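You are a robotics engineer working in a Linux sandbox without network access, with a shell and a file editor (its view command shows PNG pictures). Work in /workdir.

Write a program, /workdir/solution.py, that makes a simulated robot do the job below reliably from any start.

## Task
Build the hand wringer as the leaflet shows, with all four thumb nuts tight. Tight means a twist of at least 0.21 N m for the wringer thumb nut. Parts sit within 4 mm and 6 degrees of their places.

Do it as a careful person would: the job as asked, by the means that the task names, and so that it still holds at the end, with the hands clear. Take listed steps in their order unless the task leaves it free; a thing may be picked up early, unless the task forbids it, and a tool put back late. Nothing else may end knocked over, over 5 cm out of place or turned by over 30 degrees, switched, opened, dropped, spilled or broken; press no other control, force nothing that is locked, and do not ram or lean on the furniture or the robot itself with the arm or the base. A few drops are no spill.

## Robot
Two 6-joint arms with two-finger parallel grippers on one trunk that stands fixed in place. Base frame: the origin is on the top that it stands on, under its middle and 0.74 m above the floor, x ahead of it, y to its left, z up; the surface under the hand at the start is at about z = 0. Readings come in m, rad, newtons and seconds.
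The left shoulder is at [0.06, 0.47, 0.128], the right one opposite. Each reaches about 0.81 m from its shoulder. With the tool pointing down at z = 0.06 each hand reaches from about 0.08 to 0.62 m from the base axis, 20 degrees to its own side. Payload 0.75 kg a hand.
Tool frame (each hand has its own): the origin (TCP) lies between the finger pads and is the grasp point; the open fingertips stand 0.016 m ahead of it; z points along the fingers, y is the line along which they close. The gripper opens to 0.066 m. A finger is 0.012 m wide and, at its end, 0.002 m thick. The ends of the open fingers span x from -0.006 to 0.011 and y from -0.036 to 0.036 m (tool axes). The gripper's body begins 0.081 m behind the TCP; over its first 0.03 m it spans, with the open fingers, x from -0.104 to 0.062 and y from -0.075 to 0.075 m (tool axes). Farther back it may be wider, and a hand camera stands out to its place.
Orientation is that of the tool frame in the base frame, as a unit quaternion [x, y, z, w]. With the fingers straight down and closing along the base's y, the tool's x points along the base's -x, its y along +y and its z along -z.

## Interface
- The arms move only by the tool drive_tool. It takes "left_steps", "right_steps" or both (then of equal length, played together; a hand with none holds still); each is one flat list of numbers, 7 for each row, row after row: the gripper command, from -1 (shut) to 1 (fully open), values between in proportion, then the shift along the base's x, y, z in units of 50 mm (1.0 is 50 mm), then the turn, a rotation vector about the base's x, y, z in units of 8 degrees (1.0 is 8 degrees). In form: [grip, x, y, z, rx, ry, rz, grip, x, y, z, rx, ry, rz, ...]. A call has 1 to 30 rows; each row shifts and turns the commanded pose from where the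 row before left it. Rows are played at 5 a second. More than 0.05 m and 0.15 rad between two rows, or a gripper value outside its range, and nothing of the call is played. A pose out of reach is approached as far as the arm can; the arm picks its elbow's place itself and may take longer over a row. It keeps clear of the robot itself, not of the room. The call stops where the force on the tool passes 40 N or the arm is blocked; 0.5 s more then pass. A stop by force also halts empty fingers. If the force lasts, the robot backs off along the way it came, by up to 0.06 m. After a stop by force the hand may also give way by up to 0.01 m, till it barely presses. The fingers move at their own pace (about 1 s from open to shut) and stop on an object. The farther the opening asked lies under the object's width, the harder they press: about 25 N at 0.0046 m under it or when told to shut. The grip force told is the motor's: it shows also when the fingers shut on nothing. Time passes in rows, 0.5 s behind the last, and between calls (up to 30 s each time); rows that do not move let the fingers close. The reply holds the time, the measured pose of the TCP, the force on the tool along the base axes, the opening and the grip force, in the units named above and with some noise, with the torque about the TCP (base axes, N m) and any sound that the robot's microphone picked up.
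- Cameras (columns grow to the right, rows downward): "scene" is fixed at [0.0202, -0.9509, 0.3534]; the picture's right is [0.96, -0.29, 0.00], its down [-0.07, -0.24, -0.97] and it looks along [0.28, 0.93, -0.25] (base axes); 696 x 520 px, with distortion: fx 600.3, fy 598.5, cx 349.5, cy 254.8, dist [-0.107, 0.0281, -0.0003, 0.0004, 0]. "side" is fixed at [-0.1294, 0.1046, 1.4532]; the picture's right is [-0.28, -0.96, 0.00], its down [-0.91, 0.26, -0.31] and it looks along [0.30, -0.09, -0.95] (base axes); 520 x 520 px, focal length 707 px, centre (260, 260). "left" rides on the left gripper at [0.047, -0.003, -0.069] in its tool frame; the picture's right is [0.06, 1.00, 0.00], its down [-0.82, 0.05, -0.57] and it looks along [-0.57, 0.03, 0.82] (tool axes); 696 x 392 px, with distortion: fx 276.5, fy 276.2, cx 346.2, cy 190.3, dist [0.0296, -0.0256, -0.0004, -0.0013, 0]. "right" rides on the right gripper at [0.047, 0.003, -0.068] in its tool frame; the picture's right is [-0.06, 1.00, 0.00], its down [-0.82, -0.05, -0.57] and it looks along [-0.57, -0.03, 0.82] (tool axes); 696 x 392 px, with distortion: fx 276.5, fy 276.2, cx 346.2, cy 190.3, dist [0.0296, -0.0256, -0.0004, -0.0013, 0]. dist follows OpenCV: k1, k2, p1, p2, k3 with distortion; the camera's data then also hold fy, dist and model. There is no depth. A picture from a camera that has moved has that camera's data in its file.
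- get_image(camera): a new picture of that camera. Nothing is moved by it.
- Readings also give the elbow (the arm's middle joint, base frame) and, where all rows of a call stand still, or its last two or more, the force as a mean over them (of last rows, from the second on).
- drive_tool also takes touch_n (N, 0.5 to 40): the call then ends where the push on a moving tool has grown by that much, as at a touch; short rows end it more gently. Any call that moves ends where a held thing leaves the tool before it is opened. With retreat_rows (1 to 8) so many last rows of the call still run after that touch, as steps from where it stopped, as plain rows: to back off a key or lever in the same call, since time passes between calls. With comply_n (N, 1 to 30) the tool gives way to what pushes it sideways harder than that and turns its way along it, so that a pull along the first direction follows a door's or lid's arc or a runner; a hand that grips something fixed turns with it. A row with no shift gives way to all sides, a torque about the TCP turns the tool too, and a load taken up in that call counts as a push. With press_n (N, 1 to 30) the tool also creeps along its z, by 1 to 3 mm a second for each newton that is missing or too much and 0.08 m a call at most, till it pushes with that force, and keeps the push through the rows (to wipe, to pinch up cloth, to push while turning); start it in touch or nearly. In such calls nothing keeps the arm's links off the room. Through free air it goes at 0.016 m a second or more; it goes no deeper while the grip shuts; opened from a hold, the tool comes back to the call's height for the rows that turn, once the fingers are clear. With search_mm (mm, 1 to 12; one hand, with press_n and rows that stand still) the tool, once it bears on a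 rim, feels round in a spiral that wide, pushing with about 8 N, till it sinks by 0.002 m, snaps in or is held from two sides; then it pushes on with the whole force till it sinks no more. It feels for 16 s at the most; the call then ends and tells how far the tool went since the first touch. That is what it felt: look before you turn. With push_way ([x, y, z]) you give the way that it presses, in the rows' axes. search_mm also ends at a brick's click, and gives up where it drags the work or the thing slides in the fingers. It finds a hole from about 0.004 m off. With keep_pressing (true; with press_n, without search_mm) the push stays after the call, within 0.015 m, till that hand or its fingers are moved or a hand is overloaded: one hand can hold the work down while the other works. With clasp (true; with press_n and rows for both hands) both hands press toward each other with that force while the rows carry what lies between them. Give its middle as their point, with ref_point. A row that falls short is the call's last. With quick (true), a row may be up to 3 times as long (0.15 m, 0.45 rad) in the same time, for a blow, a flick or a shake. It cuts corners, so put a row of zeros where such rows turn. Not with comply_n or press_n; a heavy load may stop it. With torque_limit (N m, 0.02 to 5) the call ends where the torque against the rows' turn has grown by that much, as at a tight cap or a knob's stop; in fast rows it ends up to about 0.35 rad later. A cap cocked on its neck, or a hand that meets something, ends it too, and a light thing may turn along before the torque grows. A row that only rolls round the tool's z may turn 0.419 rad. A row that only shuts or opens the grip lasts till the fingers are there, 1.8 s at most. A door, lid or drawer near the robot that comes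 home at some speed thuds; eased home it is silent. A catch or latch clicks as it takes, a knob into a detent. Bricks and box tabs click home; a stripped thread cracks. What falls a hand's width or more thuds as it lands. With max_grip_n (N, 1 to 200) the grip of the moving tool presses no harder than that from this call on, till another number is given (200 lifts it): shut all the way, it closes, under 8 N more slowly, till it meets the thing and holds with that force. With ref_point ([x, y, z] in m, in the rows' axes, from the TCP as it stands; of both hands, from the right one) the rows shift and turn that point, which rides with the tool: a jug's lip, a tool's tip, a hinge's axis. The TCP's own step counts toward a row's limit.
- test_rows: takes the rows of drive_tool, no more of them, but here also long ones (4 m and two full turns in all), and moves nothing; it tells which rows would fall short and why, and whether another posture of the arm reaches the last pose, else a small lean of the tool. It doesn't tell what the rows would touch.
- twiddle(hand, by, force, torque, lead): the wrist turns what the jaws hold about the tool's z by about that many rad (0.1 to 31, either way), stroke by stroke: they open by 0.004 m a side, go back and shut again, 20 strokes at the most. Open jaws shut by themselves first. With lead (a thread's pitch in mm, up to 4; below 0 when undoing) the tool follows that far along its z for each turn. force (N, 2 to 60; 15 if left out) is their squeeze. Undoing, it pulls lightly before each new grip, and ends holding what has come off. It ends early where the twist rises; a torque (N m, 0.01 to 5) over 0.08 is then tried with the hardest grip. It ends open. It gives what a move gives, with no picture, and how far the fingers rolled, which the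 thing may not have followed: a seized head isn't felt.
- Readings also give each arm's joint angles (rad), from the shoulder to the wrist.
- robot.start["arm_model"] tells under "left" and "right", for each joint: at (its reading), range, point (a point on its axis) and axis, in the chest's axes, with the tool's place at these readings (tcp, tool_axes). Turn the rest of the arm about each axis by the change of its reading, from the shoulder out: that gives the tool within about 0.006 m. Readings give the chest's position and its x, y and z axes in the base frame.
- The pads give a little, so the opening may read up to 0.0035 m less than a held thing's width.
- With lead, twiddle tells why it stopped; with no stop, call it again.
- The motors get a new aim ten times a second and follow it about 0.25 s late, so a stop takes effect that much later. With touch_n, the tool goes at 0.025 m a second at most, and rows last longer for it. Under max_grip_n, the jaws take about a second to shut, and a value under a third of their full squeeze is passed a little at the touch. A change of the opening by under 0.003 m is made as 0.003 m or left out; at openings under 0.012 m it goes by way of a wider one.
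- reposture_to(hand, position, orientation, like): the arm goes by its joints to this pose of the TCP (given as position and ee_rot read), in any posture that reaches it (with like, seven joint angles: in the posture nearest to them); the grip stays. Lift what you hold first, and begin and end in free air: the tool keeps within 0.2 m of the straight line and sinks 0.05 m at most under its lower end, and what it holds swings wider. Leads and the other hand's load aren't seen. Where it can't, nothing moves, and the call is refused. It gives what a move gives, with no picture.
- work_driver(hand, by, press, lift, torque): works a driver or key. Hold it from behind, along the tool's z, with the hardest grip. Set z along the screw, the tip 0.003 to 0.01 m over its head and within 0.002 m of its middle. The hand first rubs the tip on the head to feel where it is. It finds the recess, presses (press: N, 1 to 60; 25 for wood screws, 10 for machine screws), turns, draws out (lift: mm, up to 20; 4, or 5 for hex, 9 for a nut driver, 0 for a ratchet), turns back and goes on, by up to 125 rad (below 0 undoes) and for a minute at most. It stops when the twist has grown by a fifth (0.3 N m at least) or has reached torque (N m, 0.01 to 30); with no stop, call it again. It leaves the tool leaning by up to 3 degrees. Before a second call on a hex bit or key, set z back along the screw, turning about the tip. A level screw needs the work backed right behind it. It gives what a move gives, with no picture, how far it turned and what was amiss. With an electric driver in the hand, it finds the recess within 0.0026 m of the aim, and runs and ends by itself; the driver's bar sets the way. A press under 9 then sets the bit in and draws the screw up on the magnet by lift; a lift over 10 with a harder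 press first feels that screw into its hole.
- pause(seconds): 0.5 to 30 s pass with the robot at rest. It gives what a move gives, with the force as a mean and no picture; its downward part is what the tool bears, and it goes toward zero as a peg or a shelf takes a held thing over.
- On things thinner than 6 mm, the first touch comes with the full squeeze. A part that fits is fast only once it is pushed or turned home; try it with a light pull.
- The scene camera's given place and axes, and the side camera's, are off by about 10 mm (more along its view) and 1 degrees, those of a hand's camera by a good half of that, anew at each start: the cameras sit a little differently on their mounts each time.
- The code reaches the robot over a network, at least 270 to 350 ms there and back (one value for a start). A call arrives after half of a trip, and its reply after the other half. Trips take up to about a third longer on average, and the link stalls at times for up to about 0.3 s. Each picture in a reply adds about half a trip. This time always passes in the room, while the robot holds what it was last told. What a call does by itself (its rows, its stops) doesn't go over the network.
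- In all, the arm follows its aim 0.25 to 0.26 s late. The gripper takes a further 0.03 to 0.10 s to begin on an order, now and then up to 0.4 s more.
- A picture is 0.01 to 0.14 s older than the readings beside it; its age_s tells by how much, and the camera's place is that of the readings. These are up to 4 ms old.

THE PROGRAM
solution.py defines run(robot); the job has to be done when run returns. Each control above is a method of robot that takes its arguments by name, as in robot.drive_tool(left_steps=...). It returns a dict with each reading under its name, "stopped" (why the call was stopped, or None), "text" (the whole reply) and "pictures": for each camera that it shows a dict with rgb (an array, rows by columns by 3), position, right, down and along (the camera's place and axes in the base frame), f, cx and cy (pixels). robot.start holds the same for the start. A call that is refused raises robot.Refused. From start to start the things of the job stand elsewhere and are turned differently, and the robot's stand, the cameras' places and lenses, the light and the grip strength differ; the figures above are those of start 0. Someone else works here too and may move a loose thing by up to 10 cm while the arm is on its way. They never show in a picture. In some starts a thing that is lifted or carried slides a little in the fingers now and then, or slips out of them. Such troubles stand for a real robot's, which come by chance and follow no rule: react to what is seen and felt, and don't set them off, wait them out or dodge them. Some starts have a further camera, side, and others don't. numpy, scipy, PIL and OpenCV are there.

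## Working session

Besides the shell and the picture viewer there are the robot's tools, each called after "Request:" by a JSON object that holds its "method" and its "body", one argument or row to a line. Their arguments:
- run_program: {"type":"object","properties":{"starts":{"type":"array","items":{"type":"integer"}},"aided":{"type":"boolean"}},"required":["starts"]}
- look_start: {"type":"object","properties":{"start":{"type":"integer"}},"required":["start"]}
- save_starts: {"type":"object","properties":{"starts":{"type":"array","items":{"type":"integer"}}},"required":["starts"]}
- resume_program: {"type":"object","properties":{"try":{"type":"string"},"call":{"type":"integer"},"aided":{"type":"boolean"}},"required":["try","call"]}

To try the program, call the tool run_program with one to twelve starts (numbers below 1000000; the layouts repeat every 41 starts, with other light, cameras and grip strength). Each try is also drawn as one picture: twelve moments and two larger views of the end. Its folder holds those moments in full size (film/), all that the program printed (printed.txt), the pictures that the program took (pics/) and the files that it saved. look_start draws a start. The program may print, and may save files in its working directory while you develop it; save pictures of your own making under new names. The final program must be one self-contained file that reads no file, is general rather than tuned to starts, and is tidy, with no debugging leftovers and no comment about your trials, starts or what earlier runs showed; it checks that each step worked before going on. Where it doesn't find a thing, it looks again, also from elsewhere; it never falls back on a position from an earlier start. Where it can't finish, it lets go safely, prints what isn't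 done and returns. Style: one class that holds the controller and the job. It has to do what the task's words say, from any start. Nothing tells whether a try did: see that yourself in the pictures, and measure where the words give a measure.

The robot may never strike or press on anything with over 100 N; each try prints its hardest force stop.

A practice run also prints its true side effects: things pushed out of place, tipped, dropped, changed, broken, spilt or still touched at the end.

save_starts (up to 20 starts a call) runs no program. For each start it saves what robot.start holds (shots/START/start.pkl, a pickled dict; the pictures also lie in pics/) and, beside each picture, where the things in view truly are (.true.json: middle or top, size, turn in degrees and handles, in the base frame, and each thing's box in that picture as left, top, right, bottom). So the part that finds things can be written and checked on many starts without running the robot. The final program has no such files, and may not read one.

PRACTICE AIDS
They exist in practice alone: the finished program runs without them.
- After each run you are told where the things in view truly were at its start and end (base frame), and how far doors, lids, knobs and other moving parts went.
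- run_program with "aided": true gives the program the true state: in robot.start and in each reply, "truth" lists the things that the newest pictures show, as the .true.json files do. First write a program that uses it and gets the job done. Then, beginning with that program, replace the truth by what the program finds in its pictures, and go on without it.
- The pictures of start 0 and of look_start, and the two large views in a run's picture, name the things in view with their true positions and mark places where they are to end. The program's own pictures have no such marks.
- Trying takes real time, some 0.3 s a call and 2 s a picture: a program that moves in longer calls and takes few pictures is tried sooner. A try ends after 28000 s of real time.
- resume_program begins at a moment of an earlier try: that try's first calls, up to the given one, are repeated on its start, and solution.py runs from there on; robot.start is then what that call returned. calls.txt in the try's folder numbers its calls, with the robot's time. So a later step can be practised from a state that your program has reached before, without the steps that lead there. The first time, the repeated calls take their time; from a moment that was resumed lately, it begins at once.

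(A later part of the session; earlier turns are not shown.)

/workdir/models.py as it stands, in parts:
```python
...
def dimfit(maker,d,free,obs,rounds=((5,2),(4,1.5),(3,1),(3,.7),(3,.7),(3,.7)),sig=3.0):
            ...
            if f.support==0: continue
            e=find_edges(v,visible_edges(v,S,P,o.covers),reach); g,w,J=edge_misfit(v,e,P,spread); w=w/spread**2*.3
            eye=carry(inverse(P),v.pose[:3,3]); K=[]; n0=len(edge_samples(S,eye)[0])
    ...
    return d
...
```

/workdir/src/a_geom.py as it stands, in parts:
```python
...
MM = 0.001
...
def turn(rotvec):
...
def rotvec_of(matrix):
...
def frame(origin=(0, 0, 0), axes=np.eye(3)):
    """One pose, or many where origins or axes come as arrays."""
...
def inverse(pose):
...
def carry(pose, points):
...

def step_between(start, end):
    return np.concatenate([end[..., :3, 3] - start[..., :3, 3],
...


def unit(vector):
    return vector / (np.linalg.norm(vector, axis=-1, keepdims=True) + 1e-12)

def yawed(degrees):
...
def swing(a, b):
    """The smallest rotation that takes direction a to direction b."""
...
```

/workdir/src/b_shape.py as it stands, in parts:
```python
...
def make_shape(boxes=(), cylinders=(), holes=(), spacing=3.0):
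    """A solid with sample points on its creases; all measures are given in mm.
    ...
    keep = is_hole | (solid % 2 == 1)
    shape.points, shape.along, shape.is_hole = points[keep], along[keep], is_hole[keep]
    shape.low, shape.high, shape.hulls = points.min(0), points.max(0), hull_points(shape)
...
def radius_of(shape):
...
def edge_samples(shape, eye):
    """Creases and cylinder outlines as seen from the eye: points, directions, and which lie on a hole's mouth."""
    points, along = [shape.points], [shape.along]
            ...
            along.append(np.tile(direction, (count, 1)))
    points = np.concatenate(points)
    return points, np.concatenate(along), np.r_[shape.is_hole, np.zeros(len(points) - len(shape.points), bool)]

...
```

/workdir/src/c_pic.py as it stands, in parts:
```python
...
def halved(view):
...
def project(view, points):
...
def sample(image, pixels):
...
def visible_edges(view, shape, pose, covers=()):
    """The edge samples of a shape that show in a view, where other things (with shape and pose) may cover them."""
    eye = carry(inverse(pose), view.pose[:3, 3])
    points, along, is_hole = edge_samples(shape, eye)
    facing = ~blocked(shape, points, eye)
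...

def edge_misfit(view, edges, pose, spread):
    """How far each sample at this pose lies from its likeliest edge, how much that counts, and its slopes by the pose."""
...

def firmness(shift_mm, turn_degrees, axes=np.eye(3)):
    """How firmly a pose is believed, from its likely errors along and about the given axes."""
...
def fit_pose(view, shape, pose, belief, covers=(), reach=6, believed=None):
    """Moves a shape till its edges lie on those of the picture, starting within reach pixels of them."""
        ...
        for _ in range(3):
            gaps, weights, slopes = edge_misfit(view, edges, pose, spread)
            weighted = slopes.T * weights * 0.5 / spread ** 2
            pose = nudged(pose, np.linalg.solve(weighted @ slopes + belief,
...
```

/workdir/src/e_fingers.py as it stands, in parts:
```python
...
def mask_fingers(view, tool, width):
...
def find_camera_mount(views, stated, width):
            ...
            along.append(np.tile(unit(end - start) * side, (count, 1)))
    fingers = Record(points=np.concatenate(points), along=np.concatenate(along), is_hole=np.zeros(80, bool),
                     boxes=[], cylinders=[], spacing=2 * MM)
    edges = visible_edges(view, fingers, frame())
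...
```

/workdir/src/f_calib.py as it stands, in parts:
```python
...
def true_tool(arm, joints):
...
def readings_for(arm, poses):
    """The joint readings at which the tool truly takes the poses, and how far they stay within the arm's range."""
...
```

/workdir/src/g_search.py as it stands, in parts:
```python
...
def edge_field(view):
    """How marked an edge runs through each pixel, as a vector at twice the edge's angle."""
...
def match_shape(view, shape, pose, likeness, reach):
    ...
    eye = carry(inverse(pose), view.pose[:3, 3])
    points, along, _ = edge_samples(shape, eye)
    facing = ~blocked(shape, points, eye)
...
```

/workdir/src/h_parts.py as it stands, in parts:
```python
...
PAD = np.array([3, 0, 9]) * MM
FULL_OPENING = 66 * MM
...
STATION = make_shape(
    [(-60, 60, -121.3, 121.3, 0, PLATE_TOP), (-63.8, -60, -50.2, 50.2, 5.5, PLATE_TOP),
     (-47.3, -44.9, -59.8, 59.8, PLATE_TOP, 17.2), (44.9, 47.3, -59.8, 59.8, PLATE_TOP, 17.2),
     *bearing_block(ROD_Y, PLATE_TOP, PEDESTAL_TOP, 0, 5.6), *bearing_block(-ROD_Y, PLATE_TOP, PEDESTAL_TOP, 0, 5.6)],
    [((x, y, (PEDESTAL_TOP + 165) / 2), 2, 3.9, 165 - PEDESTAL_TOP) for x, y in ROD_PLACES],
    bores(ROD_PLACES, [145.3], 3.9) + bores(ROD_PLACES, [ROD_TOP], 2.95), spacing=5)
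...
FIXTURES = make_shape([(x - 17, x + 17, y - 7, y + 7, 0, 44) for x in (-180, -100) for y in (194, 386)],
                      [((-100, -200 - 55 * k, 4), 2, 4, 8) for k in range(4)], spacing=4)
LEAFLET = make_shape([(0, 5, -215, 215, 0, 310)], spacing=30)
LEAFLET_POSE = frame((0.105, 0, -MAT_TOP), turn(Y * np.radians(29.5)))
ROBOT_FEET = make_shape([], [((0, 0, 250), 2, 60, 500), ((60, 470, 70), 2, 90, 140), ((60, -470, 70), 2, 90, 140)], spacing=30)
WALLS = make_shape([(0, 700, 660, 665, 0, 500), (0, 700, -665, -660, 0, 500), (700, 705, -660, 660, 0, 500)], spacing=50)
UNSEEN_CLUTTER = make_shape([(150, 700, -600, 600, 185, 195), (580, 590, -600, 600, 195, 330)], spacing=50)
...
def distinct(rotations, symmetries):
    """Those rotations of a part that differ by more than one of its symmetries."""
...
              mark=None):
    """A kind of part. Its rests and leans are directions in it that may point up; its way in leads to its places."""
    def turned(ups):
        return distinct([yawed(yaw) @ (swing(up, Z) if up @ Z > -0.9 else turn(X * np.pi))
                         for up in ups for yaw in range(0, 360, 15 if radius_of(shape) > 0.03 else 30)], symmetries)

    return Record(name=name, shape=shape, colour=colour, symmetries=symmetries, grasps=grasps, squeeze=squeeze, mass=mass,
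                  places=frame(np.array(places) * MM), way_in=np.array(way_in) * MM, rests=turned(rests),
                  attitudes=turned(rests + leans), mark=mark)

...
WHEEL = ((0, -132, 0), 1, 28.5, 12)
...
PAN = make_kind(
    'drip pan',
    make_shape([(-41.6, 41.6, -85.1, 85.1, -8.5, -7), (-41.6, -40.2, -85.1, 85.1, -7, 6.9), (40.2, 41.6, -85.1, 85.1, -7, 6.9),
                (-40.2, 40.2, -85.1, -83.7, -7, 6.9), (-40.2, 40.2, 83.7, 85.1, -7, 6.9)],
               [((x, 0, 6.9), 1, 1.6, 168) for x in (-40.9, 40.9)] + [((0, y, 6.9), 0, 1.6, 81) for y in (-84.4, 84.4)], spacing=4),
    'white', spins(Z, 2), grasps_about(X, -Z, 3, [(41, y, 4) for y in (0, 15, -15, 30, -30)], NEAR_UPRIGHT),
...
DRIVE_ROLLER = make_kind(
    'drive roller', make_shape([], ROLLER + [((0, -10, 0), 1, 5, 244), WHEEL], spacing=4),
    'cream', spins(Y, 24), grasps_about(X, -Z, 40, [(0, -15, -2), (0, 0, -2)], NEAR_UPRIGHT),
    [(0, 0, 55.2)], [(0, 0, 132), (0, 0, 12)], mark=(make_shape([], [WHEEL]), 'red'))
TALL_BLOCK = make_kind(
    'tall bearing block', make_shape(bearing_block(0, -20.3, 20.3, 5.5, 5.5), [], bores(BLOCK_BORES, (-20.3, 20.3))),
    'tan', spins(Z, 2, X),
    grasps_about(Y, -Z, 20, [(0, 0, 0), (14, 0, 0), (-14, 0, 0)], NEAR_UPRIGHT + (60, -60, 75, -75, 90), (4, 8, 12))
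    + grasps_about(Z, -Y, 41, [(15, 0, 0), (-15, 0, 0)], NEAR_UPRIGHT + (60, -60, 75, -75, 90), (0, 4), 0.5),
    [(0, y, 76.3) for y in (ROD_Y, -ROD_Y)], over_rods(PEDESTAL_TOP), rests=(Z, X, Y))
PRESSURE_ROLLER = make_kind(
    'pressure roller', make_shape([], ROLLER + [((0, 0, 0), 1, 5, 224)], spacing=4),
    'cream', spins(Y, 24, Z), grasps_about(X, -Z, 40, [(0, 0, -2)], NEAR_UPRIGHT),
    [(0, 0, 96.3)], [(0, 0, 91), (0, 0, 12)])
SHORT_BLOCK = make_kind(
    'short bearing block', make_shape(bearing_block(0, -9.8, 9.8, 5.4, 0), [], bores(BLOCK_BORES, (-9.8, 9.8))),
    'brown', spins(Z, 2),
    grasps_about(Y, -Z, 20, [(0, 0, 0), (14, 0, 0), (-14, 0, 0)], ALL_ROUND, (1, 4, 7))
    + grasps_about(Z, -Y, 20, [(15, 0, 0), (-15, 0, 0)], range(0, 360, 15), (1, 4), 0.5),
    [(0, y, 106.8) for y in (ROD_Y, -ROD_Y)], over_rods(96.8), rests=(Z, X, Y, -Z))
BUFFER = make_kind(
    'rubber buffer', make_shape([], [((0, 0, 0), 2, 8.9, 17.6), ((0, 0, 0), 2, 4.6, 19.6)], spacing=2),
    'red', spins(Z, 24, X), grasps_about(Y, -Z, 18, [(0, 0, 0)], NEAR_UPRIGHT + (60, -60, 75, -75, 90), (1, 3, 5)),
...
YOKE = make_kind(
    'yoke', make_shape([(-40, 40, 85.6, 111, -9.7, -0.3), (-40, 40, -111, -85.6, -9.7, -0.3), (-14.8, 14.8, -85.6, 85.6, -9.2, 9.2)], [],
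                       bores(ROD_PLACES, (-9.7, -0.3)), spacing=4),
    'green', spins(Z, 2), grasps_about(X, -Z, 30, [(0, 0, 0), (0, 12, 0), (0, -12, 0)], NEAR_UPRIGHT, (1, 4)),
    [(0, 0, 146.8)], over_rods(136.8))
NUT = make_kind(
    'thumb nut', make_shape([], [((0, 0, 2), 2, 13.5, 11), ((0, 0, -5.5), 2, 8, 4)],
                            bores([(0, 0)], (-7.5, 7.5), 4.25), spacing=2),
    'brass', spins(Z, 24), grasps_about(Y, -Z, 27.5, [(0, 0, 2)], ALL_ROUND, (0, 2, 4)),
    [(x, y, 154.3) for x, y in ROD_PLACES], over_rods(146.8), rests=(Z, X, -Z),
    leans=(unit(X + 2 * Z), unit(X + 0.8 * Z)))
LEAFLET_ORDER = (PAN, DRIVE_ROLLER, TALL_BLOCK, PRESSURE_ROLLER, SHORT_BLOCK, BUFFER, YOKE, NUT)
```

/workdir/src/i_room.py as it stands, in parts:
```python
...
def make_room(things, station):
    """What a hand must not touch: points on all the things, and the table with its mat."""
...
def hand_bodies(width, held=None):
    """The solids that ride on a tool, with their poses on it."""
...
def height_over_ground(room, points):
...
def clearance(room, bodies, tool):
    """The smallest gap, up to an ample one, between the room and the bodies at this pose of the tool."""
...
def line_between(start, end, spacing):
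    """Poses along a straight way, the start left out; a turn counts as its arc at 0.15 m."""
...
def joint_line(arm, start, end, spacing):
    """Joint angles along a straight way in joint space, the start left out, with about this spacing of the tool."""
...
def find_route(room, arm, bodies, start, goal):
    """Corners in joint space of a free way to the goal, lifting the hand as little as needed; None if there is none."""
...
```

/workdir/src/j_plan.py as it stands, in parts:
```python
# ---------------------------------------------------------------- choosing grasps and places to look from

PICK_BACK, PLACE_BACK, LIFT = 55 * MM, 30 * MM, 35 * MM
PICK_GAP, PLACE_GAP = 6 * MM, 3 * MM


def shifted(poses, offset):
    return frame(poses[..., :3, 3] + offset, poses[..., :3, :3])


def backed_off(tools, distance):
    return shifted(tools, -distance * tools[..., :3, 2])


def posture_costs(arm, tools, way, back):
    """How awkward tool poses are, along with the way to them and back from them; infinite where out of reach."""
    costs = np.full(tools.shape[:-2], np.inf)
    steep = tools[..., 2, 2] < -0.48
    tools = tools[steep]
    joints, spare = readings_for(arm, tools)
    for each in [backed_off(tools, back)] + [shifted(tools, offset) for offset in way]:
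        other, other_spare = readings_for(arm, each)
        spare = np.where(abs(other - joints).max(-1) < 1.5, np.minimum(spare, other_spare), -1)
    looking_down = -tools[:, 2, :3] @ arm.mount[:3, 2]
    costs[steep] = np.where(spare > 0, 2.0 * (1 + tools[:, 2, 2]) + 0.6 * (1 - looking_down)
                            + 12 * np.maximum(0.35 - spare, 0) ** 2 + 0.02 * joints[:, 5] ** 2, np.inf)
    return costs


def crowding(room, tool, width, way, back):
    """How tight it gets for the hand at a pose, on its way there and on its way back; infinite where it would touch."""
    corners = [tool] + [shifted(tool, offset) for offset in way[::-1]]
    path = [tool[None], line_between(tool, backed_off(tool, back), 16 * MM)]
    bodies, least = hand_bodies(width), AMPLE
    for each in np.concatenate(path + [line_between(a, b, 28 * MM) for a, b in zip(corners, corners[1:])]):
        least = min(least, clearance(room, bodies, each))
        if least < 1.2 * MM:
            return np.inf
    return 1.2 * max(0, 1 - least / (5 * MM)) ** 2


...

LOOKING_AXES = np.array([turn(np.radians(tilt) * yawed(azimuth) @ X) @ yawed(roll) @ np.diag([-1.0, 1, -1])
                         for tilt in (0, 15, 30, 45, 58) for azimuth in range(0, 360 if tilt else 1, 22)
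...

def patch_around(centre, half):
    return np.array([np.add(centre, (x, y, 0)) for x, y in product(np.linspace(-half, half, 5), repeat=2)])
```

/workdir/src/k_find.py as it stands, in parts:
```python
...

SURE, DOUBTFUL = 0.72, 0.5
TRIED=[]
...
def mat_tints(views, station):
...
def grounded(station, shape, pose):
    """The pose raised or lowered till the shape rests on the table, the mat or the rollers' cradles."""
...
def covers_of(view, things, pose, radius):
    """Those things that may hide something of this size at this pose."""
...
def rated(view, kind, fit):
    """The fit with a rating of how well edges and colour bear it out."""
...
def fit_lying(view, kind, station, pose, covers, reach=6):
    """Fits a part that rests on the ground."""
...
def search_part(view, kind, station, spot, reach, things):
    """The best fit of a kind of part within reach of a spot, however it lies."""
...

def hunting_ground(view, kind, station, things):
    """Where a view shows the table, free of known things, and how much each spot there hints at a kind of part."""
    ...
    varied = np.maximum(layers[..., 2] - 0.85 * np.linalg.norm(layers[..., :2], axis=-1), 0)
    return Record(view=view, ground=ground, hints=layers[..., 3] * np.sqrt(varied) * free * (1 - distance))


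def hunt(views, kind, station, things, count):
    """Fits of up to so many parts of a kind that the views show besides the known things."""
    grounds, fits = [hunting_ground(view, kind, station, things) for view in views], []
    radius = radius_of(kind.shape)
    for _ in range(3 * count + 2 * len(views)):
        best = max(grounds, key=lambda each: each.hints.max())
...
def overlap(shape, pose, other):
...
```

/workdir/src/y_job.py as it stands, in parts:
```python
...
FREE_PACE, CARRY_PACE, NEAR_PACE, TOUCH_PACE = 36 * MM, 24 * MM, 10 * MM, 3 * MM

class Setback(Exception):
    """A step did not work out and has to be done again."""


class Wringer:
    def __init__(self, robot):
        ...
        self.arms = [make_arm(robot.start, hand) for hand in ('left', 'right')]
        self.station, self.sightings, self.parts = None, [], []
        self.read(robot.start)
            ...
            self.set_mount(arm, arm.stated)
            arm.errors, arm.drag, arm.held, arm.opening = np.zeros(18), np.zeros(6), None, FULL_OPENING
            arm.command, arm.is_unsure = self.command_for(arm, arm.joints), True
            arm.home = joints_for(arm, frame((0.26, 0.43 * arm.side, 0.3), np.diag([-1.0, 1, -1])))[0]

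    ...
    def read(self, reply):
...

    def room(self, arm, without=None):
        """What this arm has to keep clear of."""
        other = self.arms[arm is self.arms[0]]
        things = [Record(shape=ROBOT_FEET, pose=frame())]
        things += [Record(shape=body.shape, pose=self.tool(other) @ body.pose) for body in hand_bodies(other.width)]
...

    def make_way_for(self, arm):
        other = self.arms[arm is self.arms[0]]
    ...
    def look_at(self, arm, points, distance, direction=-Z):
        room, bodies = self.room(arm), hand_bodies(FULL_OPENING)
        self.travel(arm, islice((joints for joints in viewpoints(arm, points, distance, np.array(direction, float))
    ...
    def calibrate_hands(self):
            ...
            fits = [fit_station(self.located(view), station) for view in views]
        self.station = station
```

```bash
cd /workdir; python - <<'E'
p='/workdir/src/b_shape.py'; s=open(p).read()
s=s.replace("shape.points, shape.along, shape.is_hole = points[keep], along[keep], is_hole[keep]","shape.points, shape.along = points[keep], along[keep]")
s=s.replace("points, directions, and which lie on a hole's mouth.","points and directions.")
s=s.replace("""    points = np.concatenate(points)
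    return points, np.concatenate(along), np.r_[shape.is_hole, np.zeros(len(points) - len(shape.points), bool)]""","    return np.concatenate(points), np.concatenate(along)")
open(p,'w').write(s)
p='/workdir/src/c_pic.py'; s=open(p).read()
s=s.replace("points, along, is_hole = edge_samples","points, along = edge_samples"); open(p,'w').write(s)
p='/workdir/src/e_fingers.py'; s=open(p).read()
s=s.replace("along=np.concatenate(along), is_hole=np.zeros(80, bool),\n                     boxes=[]","along=np.concatenate(along), boxes=[]"); open(p,'w').write(s)
p='/workdir/src/g_search.py'; s=open(p).read()
s=s.replace("points, along, _ = edge_samples","points, along = edge_samples")
s=s.rstrip('\n')+'''


def likeliest(view, shape, poses, nominal, count):
    """Those of many poses near a nominal one whose edges agree best with the picture, no two of them alike."""
    edges, small = visible_edges(view, shape, nominal), halved(view)
    placed = np.einsum('mij,nj->mni', poses[:, :3, :3], edges.points) + poses[:, None, :3, 3]
    pixels = project(small, placed)
    doubled = (edges.normals @ (1, 1j)) ** 2 * edges.weights
    scores = (sample(edge_field(small), pixels) * np.c_[doubled.real, doubled.imag]).sum((1, 2))
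    found = []
    for _ in range(count if len(edges.points) else 0):
        found.append(scores.argmax())
        scores[np.linalg.norm(pixels - pixels[found[-1]], axis=2).mean(1) < 4] = -np.inf
    return poses[found]


'''
open(p,'w').write(s)

p='/workdir/src/k_find.py'; s=open(p).read()
s=s.replace("SURE, DOUBTFUL = 0.72, 0.5","SURE, DOUBTFUL = 0.64, 0.5")
s=s.replace("def hunting_ground(view, kind, station, things):","def hunting_ground(view, kind, station, things, near):")
s=s.replace("""    return Record(view=view, ground=ground, hints=layers[..., 3] * np.sqrt(varied) * free * (1 - distance))""",
"""    favour = 1 - distance + (0 if near is None else 2 * np.exp(-np.sum((ground - near)[..., :2] ** 2, axis=-1) / 0.05 ** 2))
    return Record(view=view, ground=ground, hints=layers[..., 3] * np.sqrt(varied) * favour * free)""")
s=s.replace("def hunt(views, kind, station, things, count):","def hunt(views, kind, station, things, count, near=None):").replace("hunting_ground(view, kind, station, things) for","hunting_ground(view, kind, station, things, near) for")
s=s.replace("range(3 * count + 2 * len(views))","range(2 * count + len(views) + 2)")
s+='''def aligned(kind, pose, reference):
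    """Of the poses that look the same, the one nearest to a reference."""
    variants = pose @ kind.symmetries
    pose = variants[np.einsum('nij,ij->n', variants[:, :3, :3], reference[:3, :3]).argmax()]
    if kind.spin is None:
        return pose
    return frame(pose[:3, 3], swing(reference[:3, :3] @ kind.spin, pose[:3, :3] @ kind.spin) @ reference[:3, :3])


def fit_held(view, kind, tool, held, has_slid):
    """Fits a part in the fingers: it may have slid along the pads, or swung about the line that they close along."""
    pads, swings = carry(tool, PAD), np.arange(-5, 6) * min(2 * MM / radius_of(kind.shape), 0.1)
    slides = np.array([(x, 0, z) for x, z in product(np.arange(-5, 6) * 1.6 * MM, repeat=2)]) @ tool[:3, :3].T
    swung = np.array([frame(pads, turn(tool[:3, 1] * angle)) @ shifted(tool @ held, -pads) for angle in swings])
    starts = likeliest(view, kind.shape, shifted(swung[:, None], slides).reshape(-1, 4, 4), tool @ held, 4)
    belief = firmness((4, 1.5, 4), (2, 8, 2), tool[:3, :3])
    fits = [rated(view, kind, fit_pose(view, kind.shape, start, belief, reach=8)) for start in (tool @ held, *starts)]
    fits[0].rating += 0 if has_slid else 0.03
    return max(fits, key=lambda fit: fit.rating)


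'''
open(p,'w').write(s)

p='/workdir/src/a_geom.py'; s=open(p).read()
s=s.replace("def step_between(",'''def shifted(poses, offset):
    return frame(poses[..., :3, 3] + offset, poses[..., :3, :3])


def backed_off(tools, distance):
    return shifted(tools, -distance * tools[..., :3, 2])


def step_between(''',1).replace("def unit(vector)",'''def gap_between(start, end):
    """The distance (m) and the angle (degrees) between two poses."""
    step = step_between(start, end)
    return np.linalg.norm(step[:3]), np.degrees(np.linalg.norm(step[3:]))


def unit(vector)''',1)
open(p,'w').write(s)

p='/workdir/src/j_plan.py'; s=open(p).read()
tail=s[s.index("LOOKING_AXES ="):]
s='''# ---------------------------------------------------------------- choosing grasps and places to look from

PICK_BACK, PLACE_BACK, LIFT = 50 * MM, 30 * MM, 35 * MM
PICK_GAP, PLACE_GAP = 6 * MM, 3.5 * MM
RELAY_SPOTS = [(x, y, 0) for x in (-0.19, -0.15, -0.11) for y in np.arange(-0.3, 0.16, 0.03)]


def posture_costs(arm, room, tools, width, way, back, lean):
    """How awkward tool poses are, along with the way to them and back from them; infinite where out of reach."""
    costs = np.full(len(tools), np.inf)
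    index = np.flatnonzero(tools[:, 2, 2] < -np.cos(np.radians(lean)))
    tips = np.array([(x * MM, side * (width / 2 + 4 * MM), 16 * MM) for x in (-3, 11.5) for side in (-1, 1)])
    index = index[height_over_ground(room, tips @ tools[index, :3, :3].swapaxes(1, 2) + tools[index, None, :3, 3]).min(1) > MM]
    joints, spare = readings_for(arm, tools[index])
    index, joints, spare = index[spare > 0], joints[spare > 0], spare[spare > 0]
    tools = tools[index]
    for each in [backed_off(tools, back)] + [shifted(tools, offset) for offset in way]:
        other, other_spare = readings_for(arm, each)
        spare = np.where(abs(other - joints).max(-1, initial=0) < 1.5, np.minimum(spare, other_spare), -1)
    looking_down = -tools[:, 2, :3] @ arm.mount[:3, 2]
    costs[index] = np.where(spare > 0, 2.0 * (1 + tools[:, 2, 2]) + 0.6 * (1 - looking_down)
                            + 12 * np.maximum(0.35 - spare, 0) ** 2 + 0.02 * joints[:, 5] ** 2, np.inf)
    return costs


def crowding(room, tool, width, way, back):
    """How tight it gets for the hand at a pose, on its way there and on its way back; infinite where it would touch."""
    corners = [tool] + [shifted(tool, offset) for offset in way[::-1]]
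    path = [tool[None], line_between(tool, backed_off(tool, back), 16 * MM)]
    bodies, least = hand_bodies(width), AMPLE
    for each in np.concatenate(path + [line_between(a, b, 28 * MM) for a, b in zip(corners, corners[1:])]):
        least = min(least, clearance(room, bodies, each))
        if least < 1.2 * MM:
            return np.inf
    return 1.2 * max(0, 1 - least / (5 * MM)) ** 2


def cheapest(estimates, cost_of, tries):
    """The least cost and its index, where no cost is under its estimate; options with good estimates are tried first."""
    best = (np.inf, 0)
    for index in np.argsort(estimates)[:tries]:
        if estimates[index] + 0.1 >= best[0]:
            break
        best = min(best, (cost_of(index), index))
    return best


def make_goal(poses, way, costs=0.0, lean=61, is_source=False, is_final=False):
    """Poses that a part may be taken from or put in, with the way to them and how far the tool may lean there."""
    return Record(poses=poses, way=way, costs=costs, lean=lean, is_final=is_final, approaches={},
                  back=PICK_BACK if is_source else PLACE_BACK, gap=PICK_GAP if is_source else PLACE_GAP)


def make_approach(arm, room, goal, grasps):
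    """The ways to bring the hand to a goal: estimates by grasp and pose, and the best free one for a grasp."""
    tools = goal.poses @ np.array([each.pose for each in grasps])[:, None]
    narrowest = min(each.width for each in grasps) + 2 * goal.gap
    costs = posture_costs(arm, room, tools.reshape(-1, 4, 4), narrowest, goal.way, goal.back, goal.lean)
    costs = costs.reshape(tools.shape[:2]) + goal.costs

    @cache
    def best_with(g):
        width = grasps[g].width + 2 * goal.gap
        return cheapest(costs[g], lambda k: costs[g, k] + crowding(room, tools[g, k], width, goal.way, goal.back), 16)

    return Record(costs=costs, best_with=best_with)


def approach_to(arm, room, goal, kind):
    if arm.hand not in goal.approaches:
        goal.approaches[arm.hand] = make_approach(arm, room, goal, kind.grasps)
    return goal.approaches[arm.hand]


def plan_transfer(arm, room, part, goal):
    """The best grasp for one hand to take a part to a goal; its cost is infinite if there is none."""
    kind = part.kind
    source = make_goal(part.pose @ kind.symmetries, [LIFT * Z], is_source=True)
    pick, place = approach_to(arm, room, source, kind), approach_to(arm, room, goal, kind)
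    own = np.array([each.cost for each in kind.grasps])

    def cost_of(g):
        picking = pick.best_with(g)[0]
        return picking if picking == np.inf else own[g] + picking + place.best_with(g)[0]

    cost, g = cheapest(own + pick.costs.min(1) + place.costs.min(1), cost_of, 120)
    grasp = kind.symmetries[pick.best_with(g)[1]] @ kind.grasps[g].pose if cost < np.inf else None
    return Record(cost=cost, arm=arm, part=part, grasp=grasp, width=kind.grasps[g].width)


def relay_goal(arms, room, kind, station, onward):
    """Poses on the mat from which one of the hands can take a part on to a goal, with what that will cost."""
    spots = carry(station, RELAY_SPOTS)
    low = room.points[room.points[:, 2] < 0.12, :2]
    free = np.array([np.linalg.norm(low - spot[:2], axis=1).min() for spot in spots]) - radius_of(kind.shape)
    appeal, chosen = np.minimum(free, 0.04) - 0.08 * abs(spots[:, 1]), []
    for _ in range(5):
        chosen.append(np.argmax(np.where(free > 8 * MM, appeal, -9)))
        appeal -= 0.03 * np.exp(-np.sum((spots - spots[chosen[-1]]) ** 2, axis=1) / 0.06 ** 2)
    poses = np.array([grounded(station, kind.shape, frame(spots[k], axes)) for k in chosen for axes in kind.rests])
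    variants = (poses[:, None] @ kind.symmetries).reshape(-1, 4, 4)
    costs = np.full(len(poses), np.inf)
    for arm in arms:
        place = approach_to(arm, room, onward, kind)
        placing = place.costs.min(1) + [each.cost for each in kind.grasps]
        useful = [g for g in np.argsort(placing)[:150 if not onward.is_final else 40] if placing[g] < np.inf]
        if onward.is_final:
            placing[useful] = [place.best_with(g)[0] + kind.grasps[g].cost for g in useful]
        if useful:
            pick = make_approach(arm, room, make_goal(variants, [LIFT * Z], is_source=True), [kind.grasps[g] for g in useful])
            costs = np.minimum(costs, (pick.costs + placing[useful, None]).min(0).reshape(len(poses), -1).min(1))
    costs += np.repeat(np.where(free[chosen] > 8 * MM, 10 * np.maximum(0.04 - free[chosen], 0), np.inf), len(kind.rests))
    costs = np.repeat(costs, len(kind.symmetries))
    return make_goal(variants[costs < np.inf], [25 * MM * Z], costs[costs < np.inf])


'''+tail
open(p,'w').write(s)

p='/workdir/src/h_parts.py'; s=open(p).read()
s=s.replace("""    def turned(ups):
        return distinct([yawed(yaw) @ (swing(up, Z) if up @ Z > -0.9 else turn(X * np.pi))
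                         for up in ups for yaw in range(0, 360, 15 if radius_of(shape) > 0.03 else 30)], symmetries)
""","""    def turned(ups, step):
        return distinct([yawed(yaw) @ (swing(up, Z) if up @ Z > -0.9 else turn(X * np.pi))
                         for up in ups for yaw in range(0, 360, step)], symmetries)
""").replace("rests=turned(rests),\n                  attitudes=turned(rests + leans), mark=mark)","""rests=turned(rests, 30),
                  attitudes=turned(rests + leans, 15 if radius_of(shape) > 0.03 else 30), mark=mark, usual=usual,
                  spin=unit(rotvec_of(symmetries[1])) if len(symmetries) > 4 else None)""").replace("mark=None):","mark=None, usual=None):")
s=s.replace("mark=(make_shape([], [WHEEL]), 'red'))","mark=(make_shape([], [WHEEL]), 'red'), usual=(-0.1, 0.29, 0))").replace("[(0, 0, 91), (0, 0, 12)])","[(0, 0, 91), (0, 0, 12)], usual=(-0.18, 0.29, 0))")
open(p,'w').write(s)
E
cat src/e_fingers.py | sed -n 24,30p
```

```text
    for side, outline in zip((-1, 1), finger_outlines(width)):
        for start, end, count in zip(outline, outline[1:], (16, 8, 16)):
            points.append(start + (end - start) * np.linspace(0.1, 0.9, count)[:, None])
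            along.append(np.tile(unit(end - start) * side, (count, 1)))
    fingers = Record(points=np.concatenate(points), along=np.concatenate(along), boxes=[], cylinders=[], spacing=2 * MM)
    edges = visible_edges(view, fingers, frame())
    shade = np.log(cv2.GaussianBlur(view.rgb.sum(2), (0, 0), 1.5) + 20)
```

```bash
cd /workdir; python - <<'E'
p='/workdir/src/y_job.py'; s=open(p).read()
s=s.replace("""            arm.errors, arm.drag, arm.held, arm.opening = np.zeros(18), np.zeros(6), None, FULL_OPENING
""","""            arm.errors, arm.drag, arm.held, arm.opening = np.zeros(18), np.zeros(6), None, FULL_OPENING
            arm.mat = np.array([0.1, 0.2, 5.0])
""")
s=s.replace("arm.errors, arm.drag","arm.errors, arm.drag")
old=s[s.index("    def room(self"):s.index("    def make_way_for")]
new='''    def things(self, *left_out):
        """All that is known to stand on the table."""
        things = [Record(shape=ROBOT_FEET, pose=frame())]
        if self.station is None:
            return things + [Record(shape=UNSEEN_CLUTTER, pose=frame())]
        things += [Record(shape=shape, pose=self.station @ pose)
                   for shape, pose in ((STATION, frame()), (FIXTURES, frame()), (LEAFLET, LEAFLET_POSE))]
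        left_out += tuple(arm.held.part for arm in self.arms if arm.held)
        return things + [each for each in self.parts if all(each is not other for other in left_out)]

    def room(self, *extra):
        """What the hands have to keep clear of."""
        return make_room([*self.things(), Record(shape=WALLS, pose=frame()), *extra],
                         frame() if self.station is None else self.station)

    def other(self, arm):
        return self.arms[arm is self.arms[0]]

    def travel(self, arm, goals):
        """Moves through free air to the first of some sets of joint angles that there is a way to."""
        other = self.other(arm)
        room = self.room(*(Record(shape=body.shape, pose=self.tool(other) @ body.pose) for body in hand_bodies(other.width)))
        for goal in goals:
            route = find_route(room, arm, hand_bodies(max(arm.width, arm.opening), arm.held), arm.joints, goal)
            if route is not None:
                path = [arm.joints] + [joints for start, end in zip([arm.joints] + route, route)
                                       for joints in joint_line(arm, start, end, CARRY_PACE if arm.held else FREE_PACE)]
                easing = [path[-1] + share * (path[-2:][0] - path[-1]) for share in (0.45, 0.15, 0)]
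                return self.follow(arm, path[1:-1] + easing)
        raise Setback(f'there is no free way for the {arm.hand} arm')

    def travel_to(self, arm, pose):
        self.travel(arm, [readings_for(arm, pose)[0]])

'''
s=s.replace(old,new).replace("        other = self.arms[arm is self.arms[0]]\n        if abs","        other = self.other(arm)\n        if abs")
s=s.replace("room, bodies = self.room(arm), hand_bodies(FULL_OPENING)","room, bodies = self.room(), hand_bodies(FULL_OPENING)")
s=s.replace("""        self.station = station
""","""        self.station = station
        for arm in self.arms:
            arm.mat = mat_tints([view for view in views if view.arm is arm], station)
""")
s=s.rstrip('\n')+'''

    # ------------------------------------------------------------ keeping track of the loose parts

    def loose(self, kind):
        return [part for part in self.parts if part.kind is kind and not part.is_fitted]

    def missing(self, kind):
        return len(kind.places) - sum(part.kind is kind for part in self.parts)

    def forget(self, part):
        self.parts = [each for each in self.parts if each is not part]
        self.last_seen[part.kind.name] = part.pose[:3, 3]

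    def examine(self, view, part, reach):
        """Finds a loose part again within reach of where it was; forgets it if it is not there."""
        things = self.things(part)
        covers = covers_of(view, things, part.pose, radius_of(part.shape))
        fit = fit_lying(view, part.kind, self.station, part.pose, covers, 8)
        if reach or fit.rating < SURE:
            rival = search_part(view, part.kind, self.station, part.pose[:3, 3], reach or 0.01, things)
            is_other = any(overlap(part.shape, rival.pose, each.pose) for each in self.loose(part.kind) if each is not part)
            fit = rival if rival.rating > fit.rating + 0.04 and not is_other else fit
        if fit.rating < DOUBTFUL - 0.05:
            self.forget(part)
            return False
        part.pose = aligned(part.kind, fit.pose, part.pose)
        return True

    def check_parts(self, view, besides=None):
        """Brings up to date those loose parts that a view shows well."""
        for part in self.parts:
            distance = np.linalg.norm(part.pose[:3, 3] - view.pose[:3, 3])
            if not part.is_fitted and part is not besides and distance < 0.3:
                covers = covers_of(view, self.things(part), part.pose, radius_of(part.shape))
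                if visible_edges(view, part.shape, part.pose, covers).share > 0.9:
                    self.examine(view, part, 0)

    def survey(self, kinds):
        """Looks over the table, first where parts were last seen, till all parts of these kinds are known."""
        views = []
        for offset in ((0, 0), (-0.06, 0.07), (0.05, -0.06), (-0.06, -0.07)):
            spots = list(carry(self.station, [(x + offset[0], y + offset[1], 0.01) for x, y in SURVEY_SPOTS]))
            while spots:
                wanted = [kind for kind in SEARCH_ORDER if self.missing(kind) and any(kind is each for each in kinds)]
                if not wanted:
                    return
                near = self.last_seen.get(wanted[0].name, spots[0])
                spots.sort(key=lambda spot: np.linalg.norm(spot - near) + 0.3 * (spot[1] * near[1] < 0))
                batch, spots = spots[:4], spots[4:]
                for spot in sorted(batch, key=lambda spot: -spot[1]):
                    arm = self.arms[int(spot[1] < self.station[1, 3])]
                    self.make_way_for(arm)
                    views = views[-7:] + [self.look_at(arm, patch_around(spot, 0.1), 0.29)]
                    if any(offset):
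                        self.check_parts(views[-1])
                for kind in SEARCH_ORDER:
                    self.collect(views[-6:], kind)

    def collect(self, views, kind):
        """Adds the missing parts of a kind that the views show; a doubtful one gets a close look first."""
        if self.missing(kind):
            for fit in hunt(views, kind, self.station, self.things(), self.missing(kind), self.last_seen.get(kind.name)):
                part = Record(kind=kind, shape=kind.shape, pose=fit.pose, is_fitted=False)
                self.parts.append(part)
                if fit.rating < SURE:
                    self.examine(self.look_closely(part), part, 0.015)

    def look_closely(self, part):
        arm = self.arms[int(part.pose[1, 3] < self.station[1, 3])]
        self.make_way_for(arm)
        return self.look_at(arm, carry(part.pose, part.shape.corners), 0.14 + radius_of(part.shape), (0.35, -0.35 * arm.side, -1))

    # ------------------------------------------------------------ moving the parts

    def goals_for(self, kind, place):
        """The part's place, then poses on the mat that lead to it in one and in two more moves."""
        room = self.room()
        goal = make_goal(self.station @ place @ kind.symmetries, kind.way_in @ self.station[:3, :3].T,
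                         lean=NUT_LEAN if kind is NUT else 50, is_final=True)
        for _ in range(4):
            if len(goal.poses):
                yield goal
                goal = relay_goal(self.arms, room, kind, self.station, goal)

    def choose(self, kind, goals):
        """The best way to bring one of the loose parts to the nearest goal that any of them can get to."""
        room, best = self.room(), Record(cost=np.inf)
        for moves, goal in enumerate(goals):
            for part, arm in product(self.loose(kind), self.arms):
                plan = plan_transfer(arm, room, part, goal)
                plan.cost += RELAY_COST * moves
                best = min(best, plan, key=lambda each: each.cost)
            if best.cost < RELAY_COST * (moves + 2):
                break
        if best.cost == np.inf:
            raise Setback(f'no hand can get at a {kind.name}')
        return best

    def pick(self, plan):
        arm, part, kind = plan.arm, plan.part, plan.part.kind
        self.make_way_for(arm)
        arm.opening, before = min(plan.width + 2 * PICK_GAP, FULL_OPENING), part.pose
        self.travel_to(arm, backed_off(part.pose @ plan.grasp, PICK_BACK))
        view = self.snap(arm)
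        if not self.examine(view, part, 0.02):
            raise Setback(f'the {kind.name} is no longer where it was')
        self.check_parts(view, part)
        tool, (shift, turned) = part.pose @ plan.grasp, gap_between(before, part.pose)
        if shift > 12 * MM or turned > 15 or crowding(self.room(), tool, arm.opening, [], PICK_BACK / 2) == np.inf:
            raise Setback(f'the {kind.name} lies otherwise than it seemed')
        self.settle(arm, backed_off(tool, 12 * MM), -14 * MM * tool[:3, 2], 1 * MM)
        self.glide(arm, tool, 4 * MM, trust=0)
        self.set_opening(arm, 0, max_grip_n=kind.squeeze)
        centred = inverse(self.tool(arm)) @ part.pose
        arm.held = Record(part=part, shape=part.shape, pose=shifted(centred, Y * (inverse(plan.grasp) - centred)[1, 3]))
        self.glide(arm, shifted(self.tool(arm), LIFT * Z))
        self.check_grip(arm, self.snap(arm), True)

    def check_grip(self, arm, view, has_slid=False):
        """Measures how the part sits in the fingers, and tells by how much that has changed."""
        held, tool = arm.held, true_tool(arm, view.joints)
        fit = fit_held(view, held.part.kind, tool, held.pose, has_slid)
        if fit.rating < HELD_RATING:
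            raise Setback(f'the {held.part.kind.name} is not in the fingers as it should be')
        before, held.pose = held.pose, aligned(held.part.kind, inverse(tool) @ fit.pose, held.pose)
        return gap_between(before, held.pose)

    def deliver(self, arm, goals):
        """Brings the held part to the nearest goal that its grip allows; tells whether that was its place."""
        room, grasp = self.room(), Record(pose=inverse(arm.held.pose), width=arm.width + 2 * MM)
        best = (np.inf, None, None)
        for moves, goal in enumerate(goals):
            cost, index = make_approach(arm, room, goal, [grasp]).best_with(0)
            best = min(best, (cost + RELAY_COST * moves, goal, goal.poses[index]), key=lambda each: each[0])
            if best[0] < RELAY_COST * (moves + 2):
                break
        cost, goal, target = best
        if cost == np.inf:
            raise Setback(f'the {arm.held.part.kind.name} cannot be put anywhere with this grip')
        if goal.is_final:
            self.seat(arm, target, goal.way)
        else:
            self.put_down(arm, target, goal.way)
        return goal.is_final

    def tool_for(self, arm, pose):
        return pose @ inverse(arm.held.pose)

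    def let_go(self, arm):
        """Opens the fingers a little and draws the hand back; the part is noted where it was let go."""
        part = arm.held.part
        part.pose = self.tool(arm) @ arm.held.pose
        self.set_opening(arm, min(arm.width + 2 * PLACE_GAP + 2 * MM, FULL_OPENING), max_grip_n=200)
        arm.held = None
        self.glide(arm, backed_off(self.tool(arm), PLACE_BACK), 6 * MM)
        return part

    def put_down(self, arm, target, way):
        self.travel_to(arm, self.tool_for(arm, shifted(target, way[0])))
        self.check_grip(arm, self.snap(arm))
        self.settle(arm, self.tool_for(arm, shifted(target, 7 * MM * Z)), 14 * MM * Z, 2 * MM)
        self.glide(arm, self.tool_for(arm, shifted(target, -1 * MM * Z)), TOUCH_PACE, trust=0)
        part = self.let_go(arm)
        part.pose = grounded(self.station, part.shape, part.pose)
        if not self.examine(self.snap(arm), part, 0.01):
            raise Setback(f'the {part.kind.name} did not stay where it was put')

    def take_aim(self, arm, target, offset):
        """Holds the part beside its way in, where the camera sees past it; the target as it is seen from there."""
        tool, room, bodies = self.tool_for(arm, shifted(target, offset)), self.room(), hand_bodies(arm.width, arm.held)
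        focus = shifted(target, offset)[:3, 3] - 0.02 * Z
        poses = [pose for pose in sighting_poses(arm, tool, self.station, self.things(), focus)
                 if readings_for(arm, pose)[1] > 0 and clearance(room, bodies, pose) > 8 * MM]
        self.travel(arm, [readings_for(arm, pose)[0] for pose in poses[:3] + [tool]])
        view = self.snap(arm)
        self.check_grip(arm, view)
        covers = [*(each for each in self.parts if each.is_fitted),
                  Record(shape=arm.held.shape, pose=true_tool(arm, view.joints) @ arm.held.pose)]
        fit = fit_pose(view, STATION, self.station, firmness(2, 0.25), covers, 5)
        return fit.pose @ inverse(self.station) @ target

    def seat(self, arm, place, way):
        """Lowers the held part into its place, and starts afresh where it catches."""
        kind = arm.held.part.kind
        for _ in range(5):
            target = self.take_aim(arm, place, way[0])
            self.travel_to(arm, self.tool_for(arm, shifted(target, way[0])))
            for offset in way[1:-1]:
                self.glide(arm, self.tool_for(arm, shifted(target, offset)))
            self.settle(arm, self.tool_for(arm, shifted(target, way[-1])), 12 * MM * Z)
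            if self.lower(arm, target, way[-1][2]):
                break
            for offset in way[::-1]:
                self.glide(arm, self.tool_for(arm, shifted(target, offset)), 6 * MM)
        else:
            raise Setback(f'the {kind.name} does not go into its place')
        part = self.let_go(arm)
        part.pose, part.is_fitted = place, True

    def lower(self, arm, target, height):
        """Lowers the held part in stages; tells whether it went all the way."""
        for level in (height - 9 * MM, -1.5 * MM):
            self.glide(arm, self.tool_for(arm, shifted(target, level * Z)), TOUCH_PACE if height - level < 0.03 else 6 * MM, trust=0)
            self.check_grip(arm, self.snap(arm))
            pose = self.tool(arm) @ arm.held.pose
            corners = arm.held.shape.corners
            if (carry(pose, corners) - carry(aligned(arm.held.part.kind, target, pose), corners))[:, 2].max() > max(level, 0) + 3 * MM:
                return False
        return True

    def install(self, kind, place):
        """Gets a part of this kind into a place, by way of the mat where one move will not do."""
        for _ in range(14):
            try:
                self.survey([kind])
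                goals = Replay(self.goals_for(kind, place))
                plan = self.choose(kind, goals)
                self.pick(plan)
                if self.deliver(plan.arm, goals):
                    return
            except Setback as setback:
                self.note(setback)
                self.recover()
        raise Setback(f'the {kind.name} could not be fitted')

    def note(self, setback):
        print(setback)

    def recover(self):
        """Frees the hands after a setback: what one still holds is put down."""
        for arm in self.arms:
            if arm.held:
                raise RuntimeError('held')


'''
s=s.replace("self.station, self.sightings, self.parts = None, [], []","self.station, self.sightings, self.parts, self.last_seen = None, [], [], {}")
s=s.replace("""            arm.mat = mat_tints([view for view in views if view.arm is arm], station)
""","""            arm.mat = mat_tints([view for view in views if view.arm is arm], station)
        self.last_seen = {kind.name: carry(station, kind.usual) for kind in LEAFLET_ORDER if kind.usual}
""")
s=s.replace("""

class Setback""","""SURVEY_SPOTS = [(-0.14, 0.29), (0.02, 0.29), (-0.2, 0.08), (-0.14, 0.42), (-0.24, -0.08), (-0.1, -0.12), (0.03, -0.25), (-0.11, -0.28),
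                (-0.25, -0.25), (-0.2, -0.42), (-0.06, -0.45), (0.07, -0.42)]
SEARCH_ORDER = (DRIVE_ROLLER, PRESSURE_ROLLER, YOKE, PAN, BUFFER, NUT, SHORT_BLOCK, TALL_BLOCK)
RELAY_COST, HELD_RATING, NUT_LEAN = 2.5, 0.4, 20


class Replay:
    def __init__(self, source):
        self.source, self.seen = source, []

    def __iter__(self):
        yield from list(self.seen)
        for each in self.source:
            self.seen.append(each)
            yield each


class Setback""")
open(p,'w').write(s)
p='/workdir/src/j_plan.py'; s=open(p).read()
s=s.replace("def patch_around(",'''def sighting_poses(arm, tool, station, things, focus):
    """Poses near that of a laden tool, first those from which the camera sees most of the station near a focus."""
    view, scored = Record(**{**vars(arm.window), 'pose': arm.mount}), []
    mask_fingers(view, frame(), arm.width)
    things = [each for each in things if getattr(each, 'is_fitted', False)]
    for x, y, z in product((-0.015, 0, 0.015, 0.03), (-0.05, -0.025, 0, 0.025, 0.05), (0, 0.02)):
        offset = x * unit(tool[:3, 0] * (1, 1, 0)) + y * unit(tool[:3, 1] * (1, 1, 0)) + z * Z
        view.pose = shifted(tool, offset) @ arm.mount
        edges = visible_edges(view, STATION, station, [Record(shape=arm.held.shape, pose=shifted(tool, offset) @ arm.held.pose), *things])
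        slopes = edge_slopes(view, edges, station, focus)
        known = slopes.T * edges.weights * 0.1 @ slopes + firmness(2, 0.6)
        scored.append((np.sqrt(np.trace(np.linalg.inv(known)[:2, :2])) + 0.004 * np.linalg.norm(offset), tuple(offset)))
    return [shifted(tool, np.array(offset)) for _, offset in sorted(scored)]


def patch_around(''')
open(p,'w').write(s)
p='/workdir/src/c_pic.py'; s=open(p).read()
old=s[s.index("def edge_misfit"):s.index("def firmness")]
new='''def edge_slopes(view, edges, pose, pivot):
    """How each edge sample moves across its edge in the picture as the shape shifts, or turns about a pivot."""
    placed = carry(pose, edges.points)
    seen = carry(inverse(view.pose), placed)
    scaled = edges.normals * view.focal / seen[:, 2:]
    slope = np.c_[scaled, -(scaled * seen[:, :2]).sum(1) / seen[:, 2]] @ view.pose[:3, :3].T
    return np.c_[slope, np.cross(placed - pivot, slope)]


def edge_misfit(view, edges, pose, spread):
    """How far each sample at this pose lies from its likeliest edge, and how much that counts."""
    moved = ((project(view, carry(pose, edges.points)) - edges.pixels) * edges.normals).sum(1)
    gaps = edges.offsets - moved[:, None]
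    likely = edges.strengths / (1 + (gaps / spread) ** 2) ** 2
    pick = np.arange(len(gaps)), likely.argmax(1)
    return gaps[pick], likely[pick] * edges.weights


'''
s=s.replace(old,new).replace("""            gaps, weights, slopes = edge_misfit(view, edges, pose, spread)
""","""            (gaps, weights), slopes = edge_misfit(view, edges, pose, spread), edge_slopes(view, edges, pose, pose[:3, 3])
""")
open(p,'w').write(s)
p='/workdir/models.py'; s=open(p).read()
s=s.replace("g,w,J=edge_misfit(v,e,P,spread);","g,w=edge_misfit(v,e,P,spread); J=edge_slopes(v,e,P,P[:3,3]);"); open(p,'w').write(s)
E
grep -n "squeeze" src/h_parts.py
```

```text
74:def make_kind(name, shape, colour, symmetries, grasps, places, way_in, squeeze=25.0, rests=(Z,), leans=(), mass=0.03,
81:    return Record(name=name, shape=shape, colour=colour, symmetries=symmetries, grasps=grasps, squeeze=squeeze, mass=mass,
127:    [(x, y, 126.8) for x, y in ROD_PLACES], over_rods(116.8), squeeze=12.0, rests=(Z, X), leans=(unit(X + 1.5 * Z),))
```

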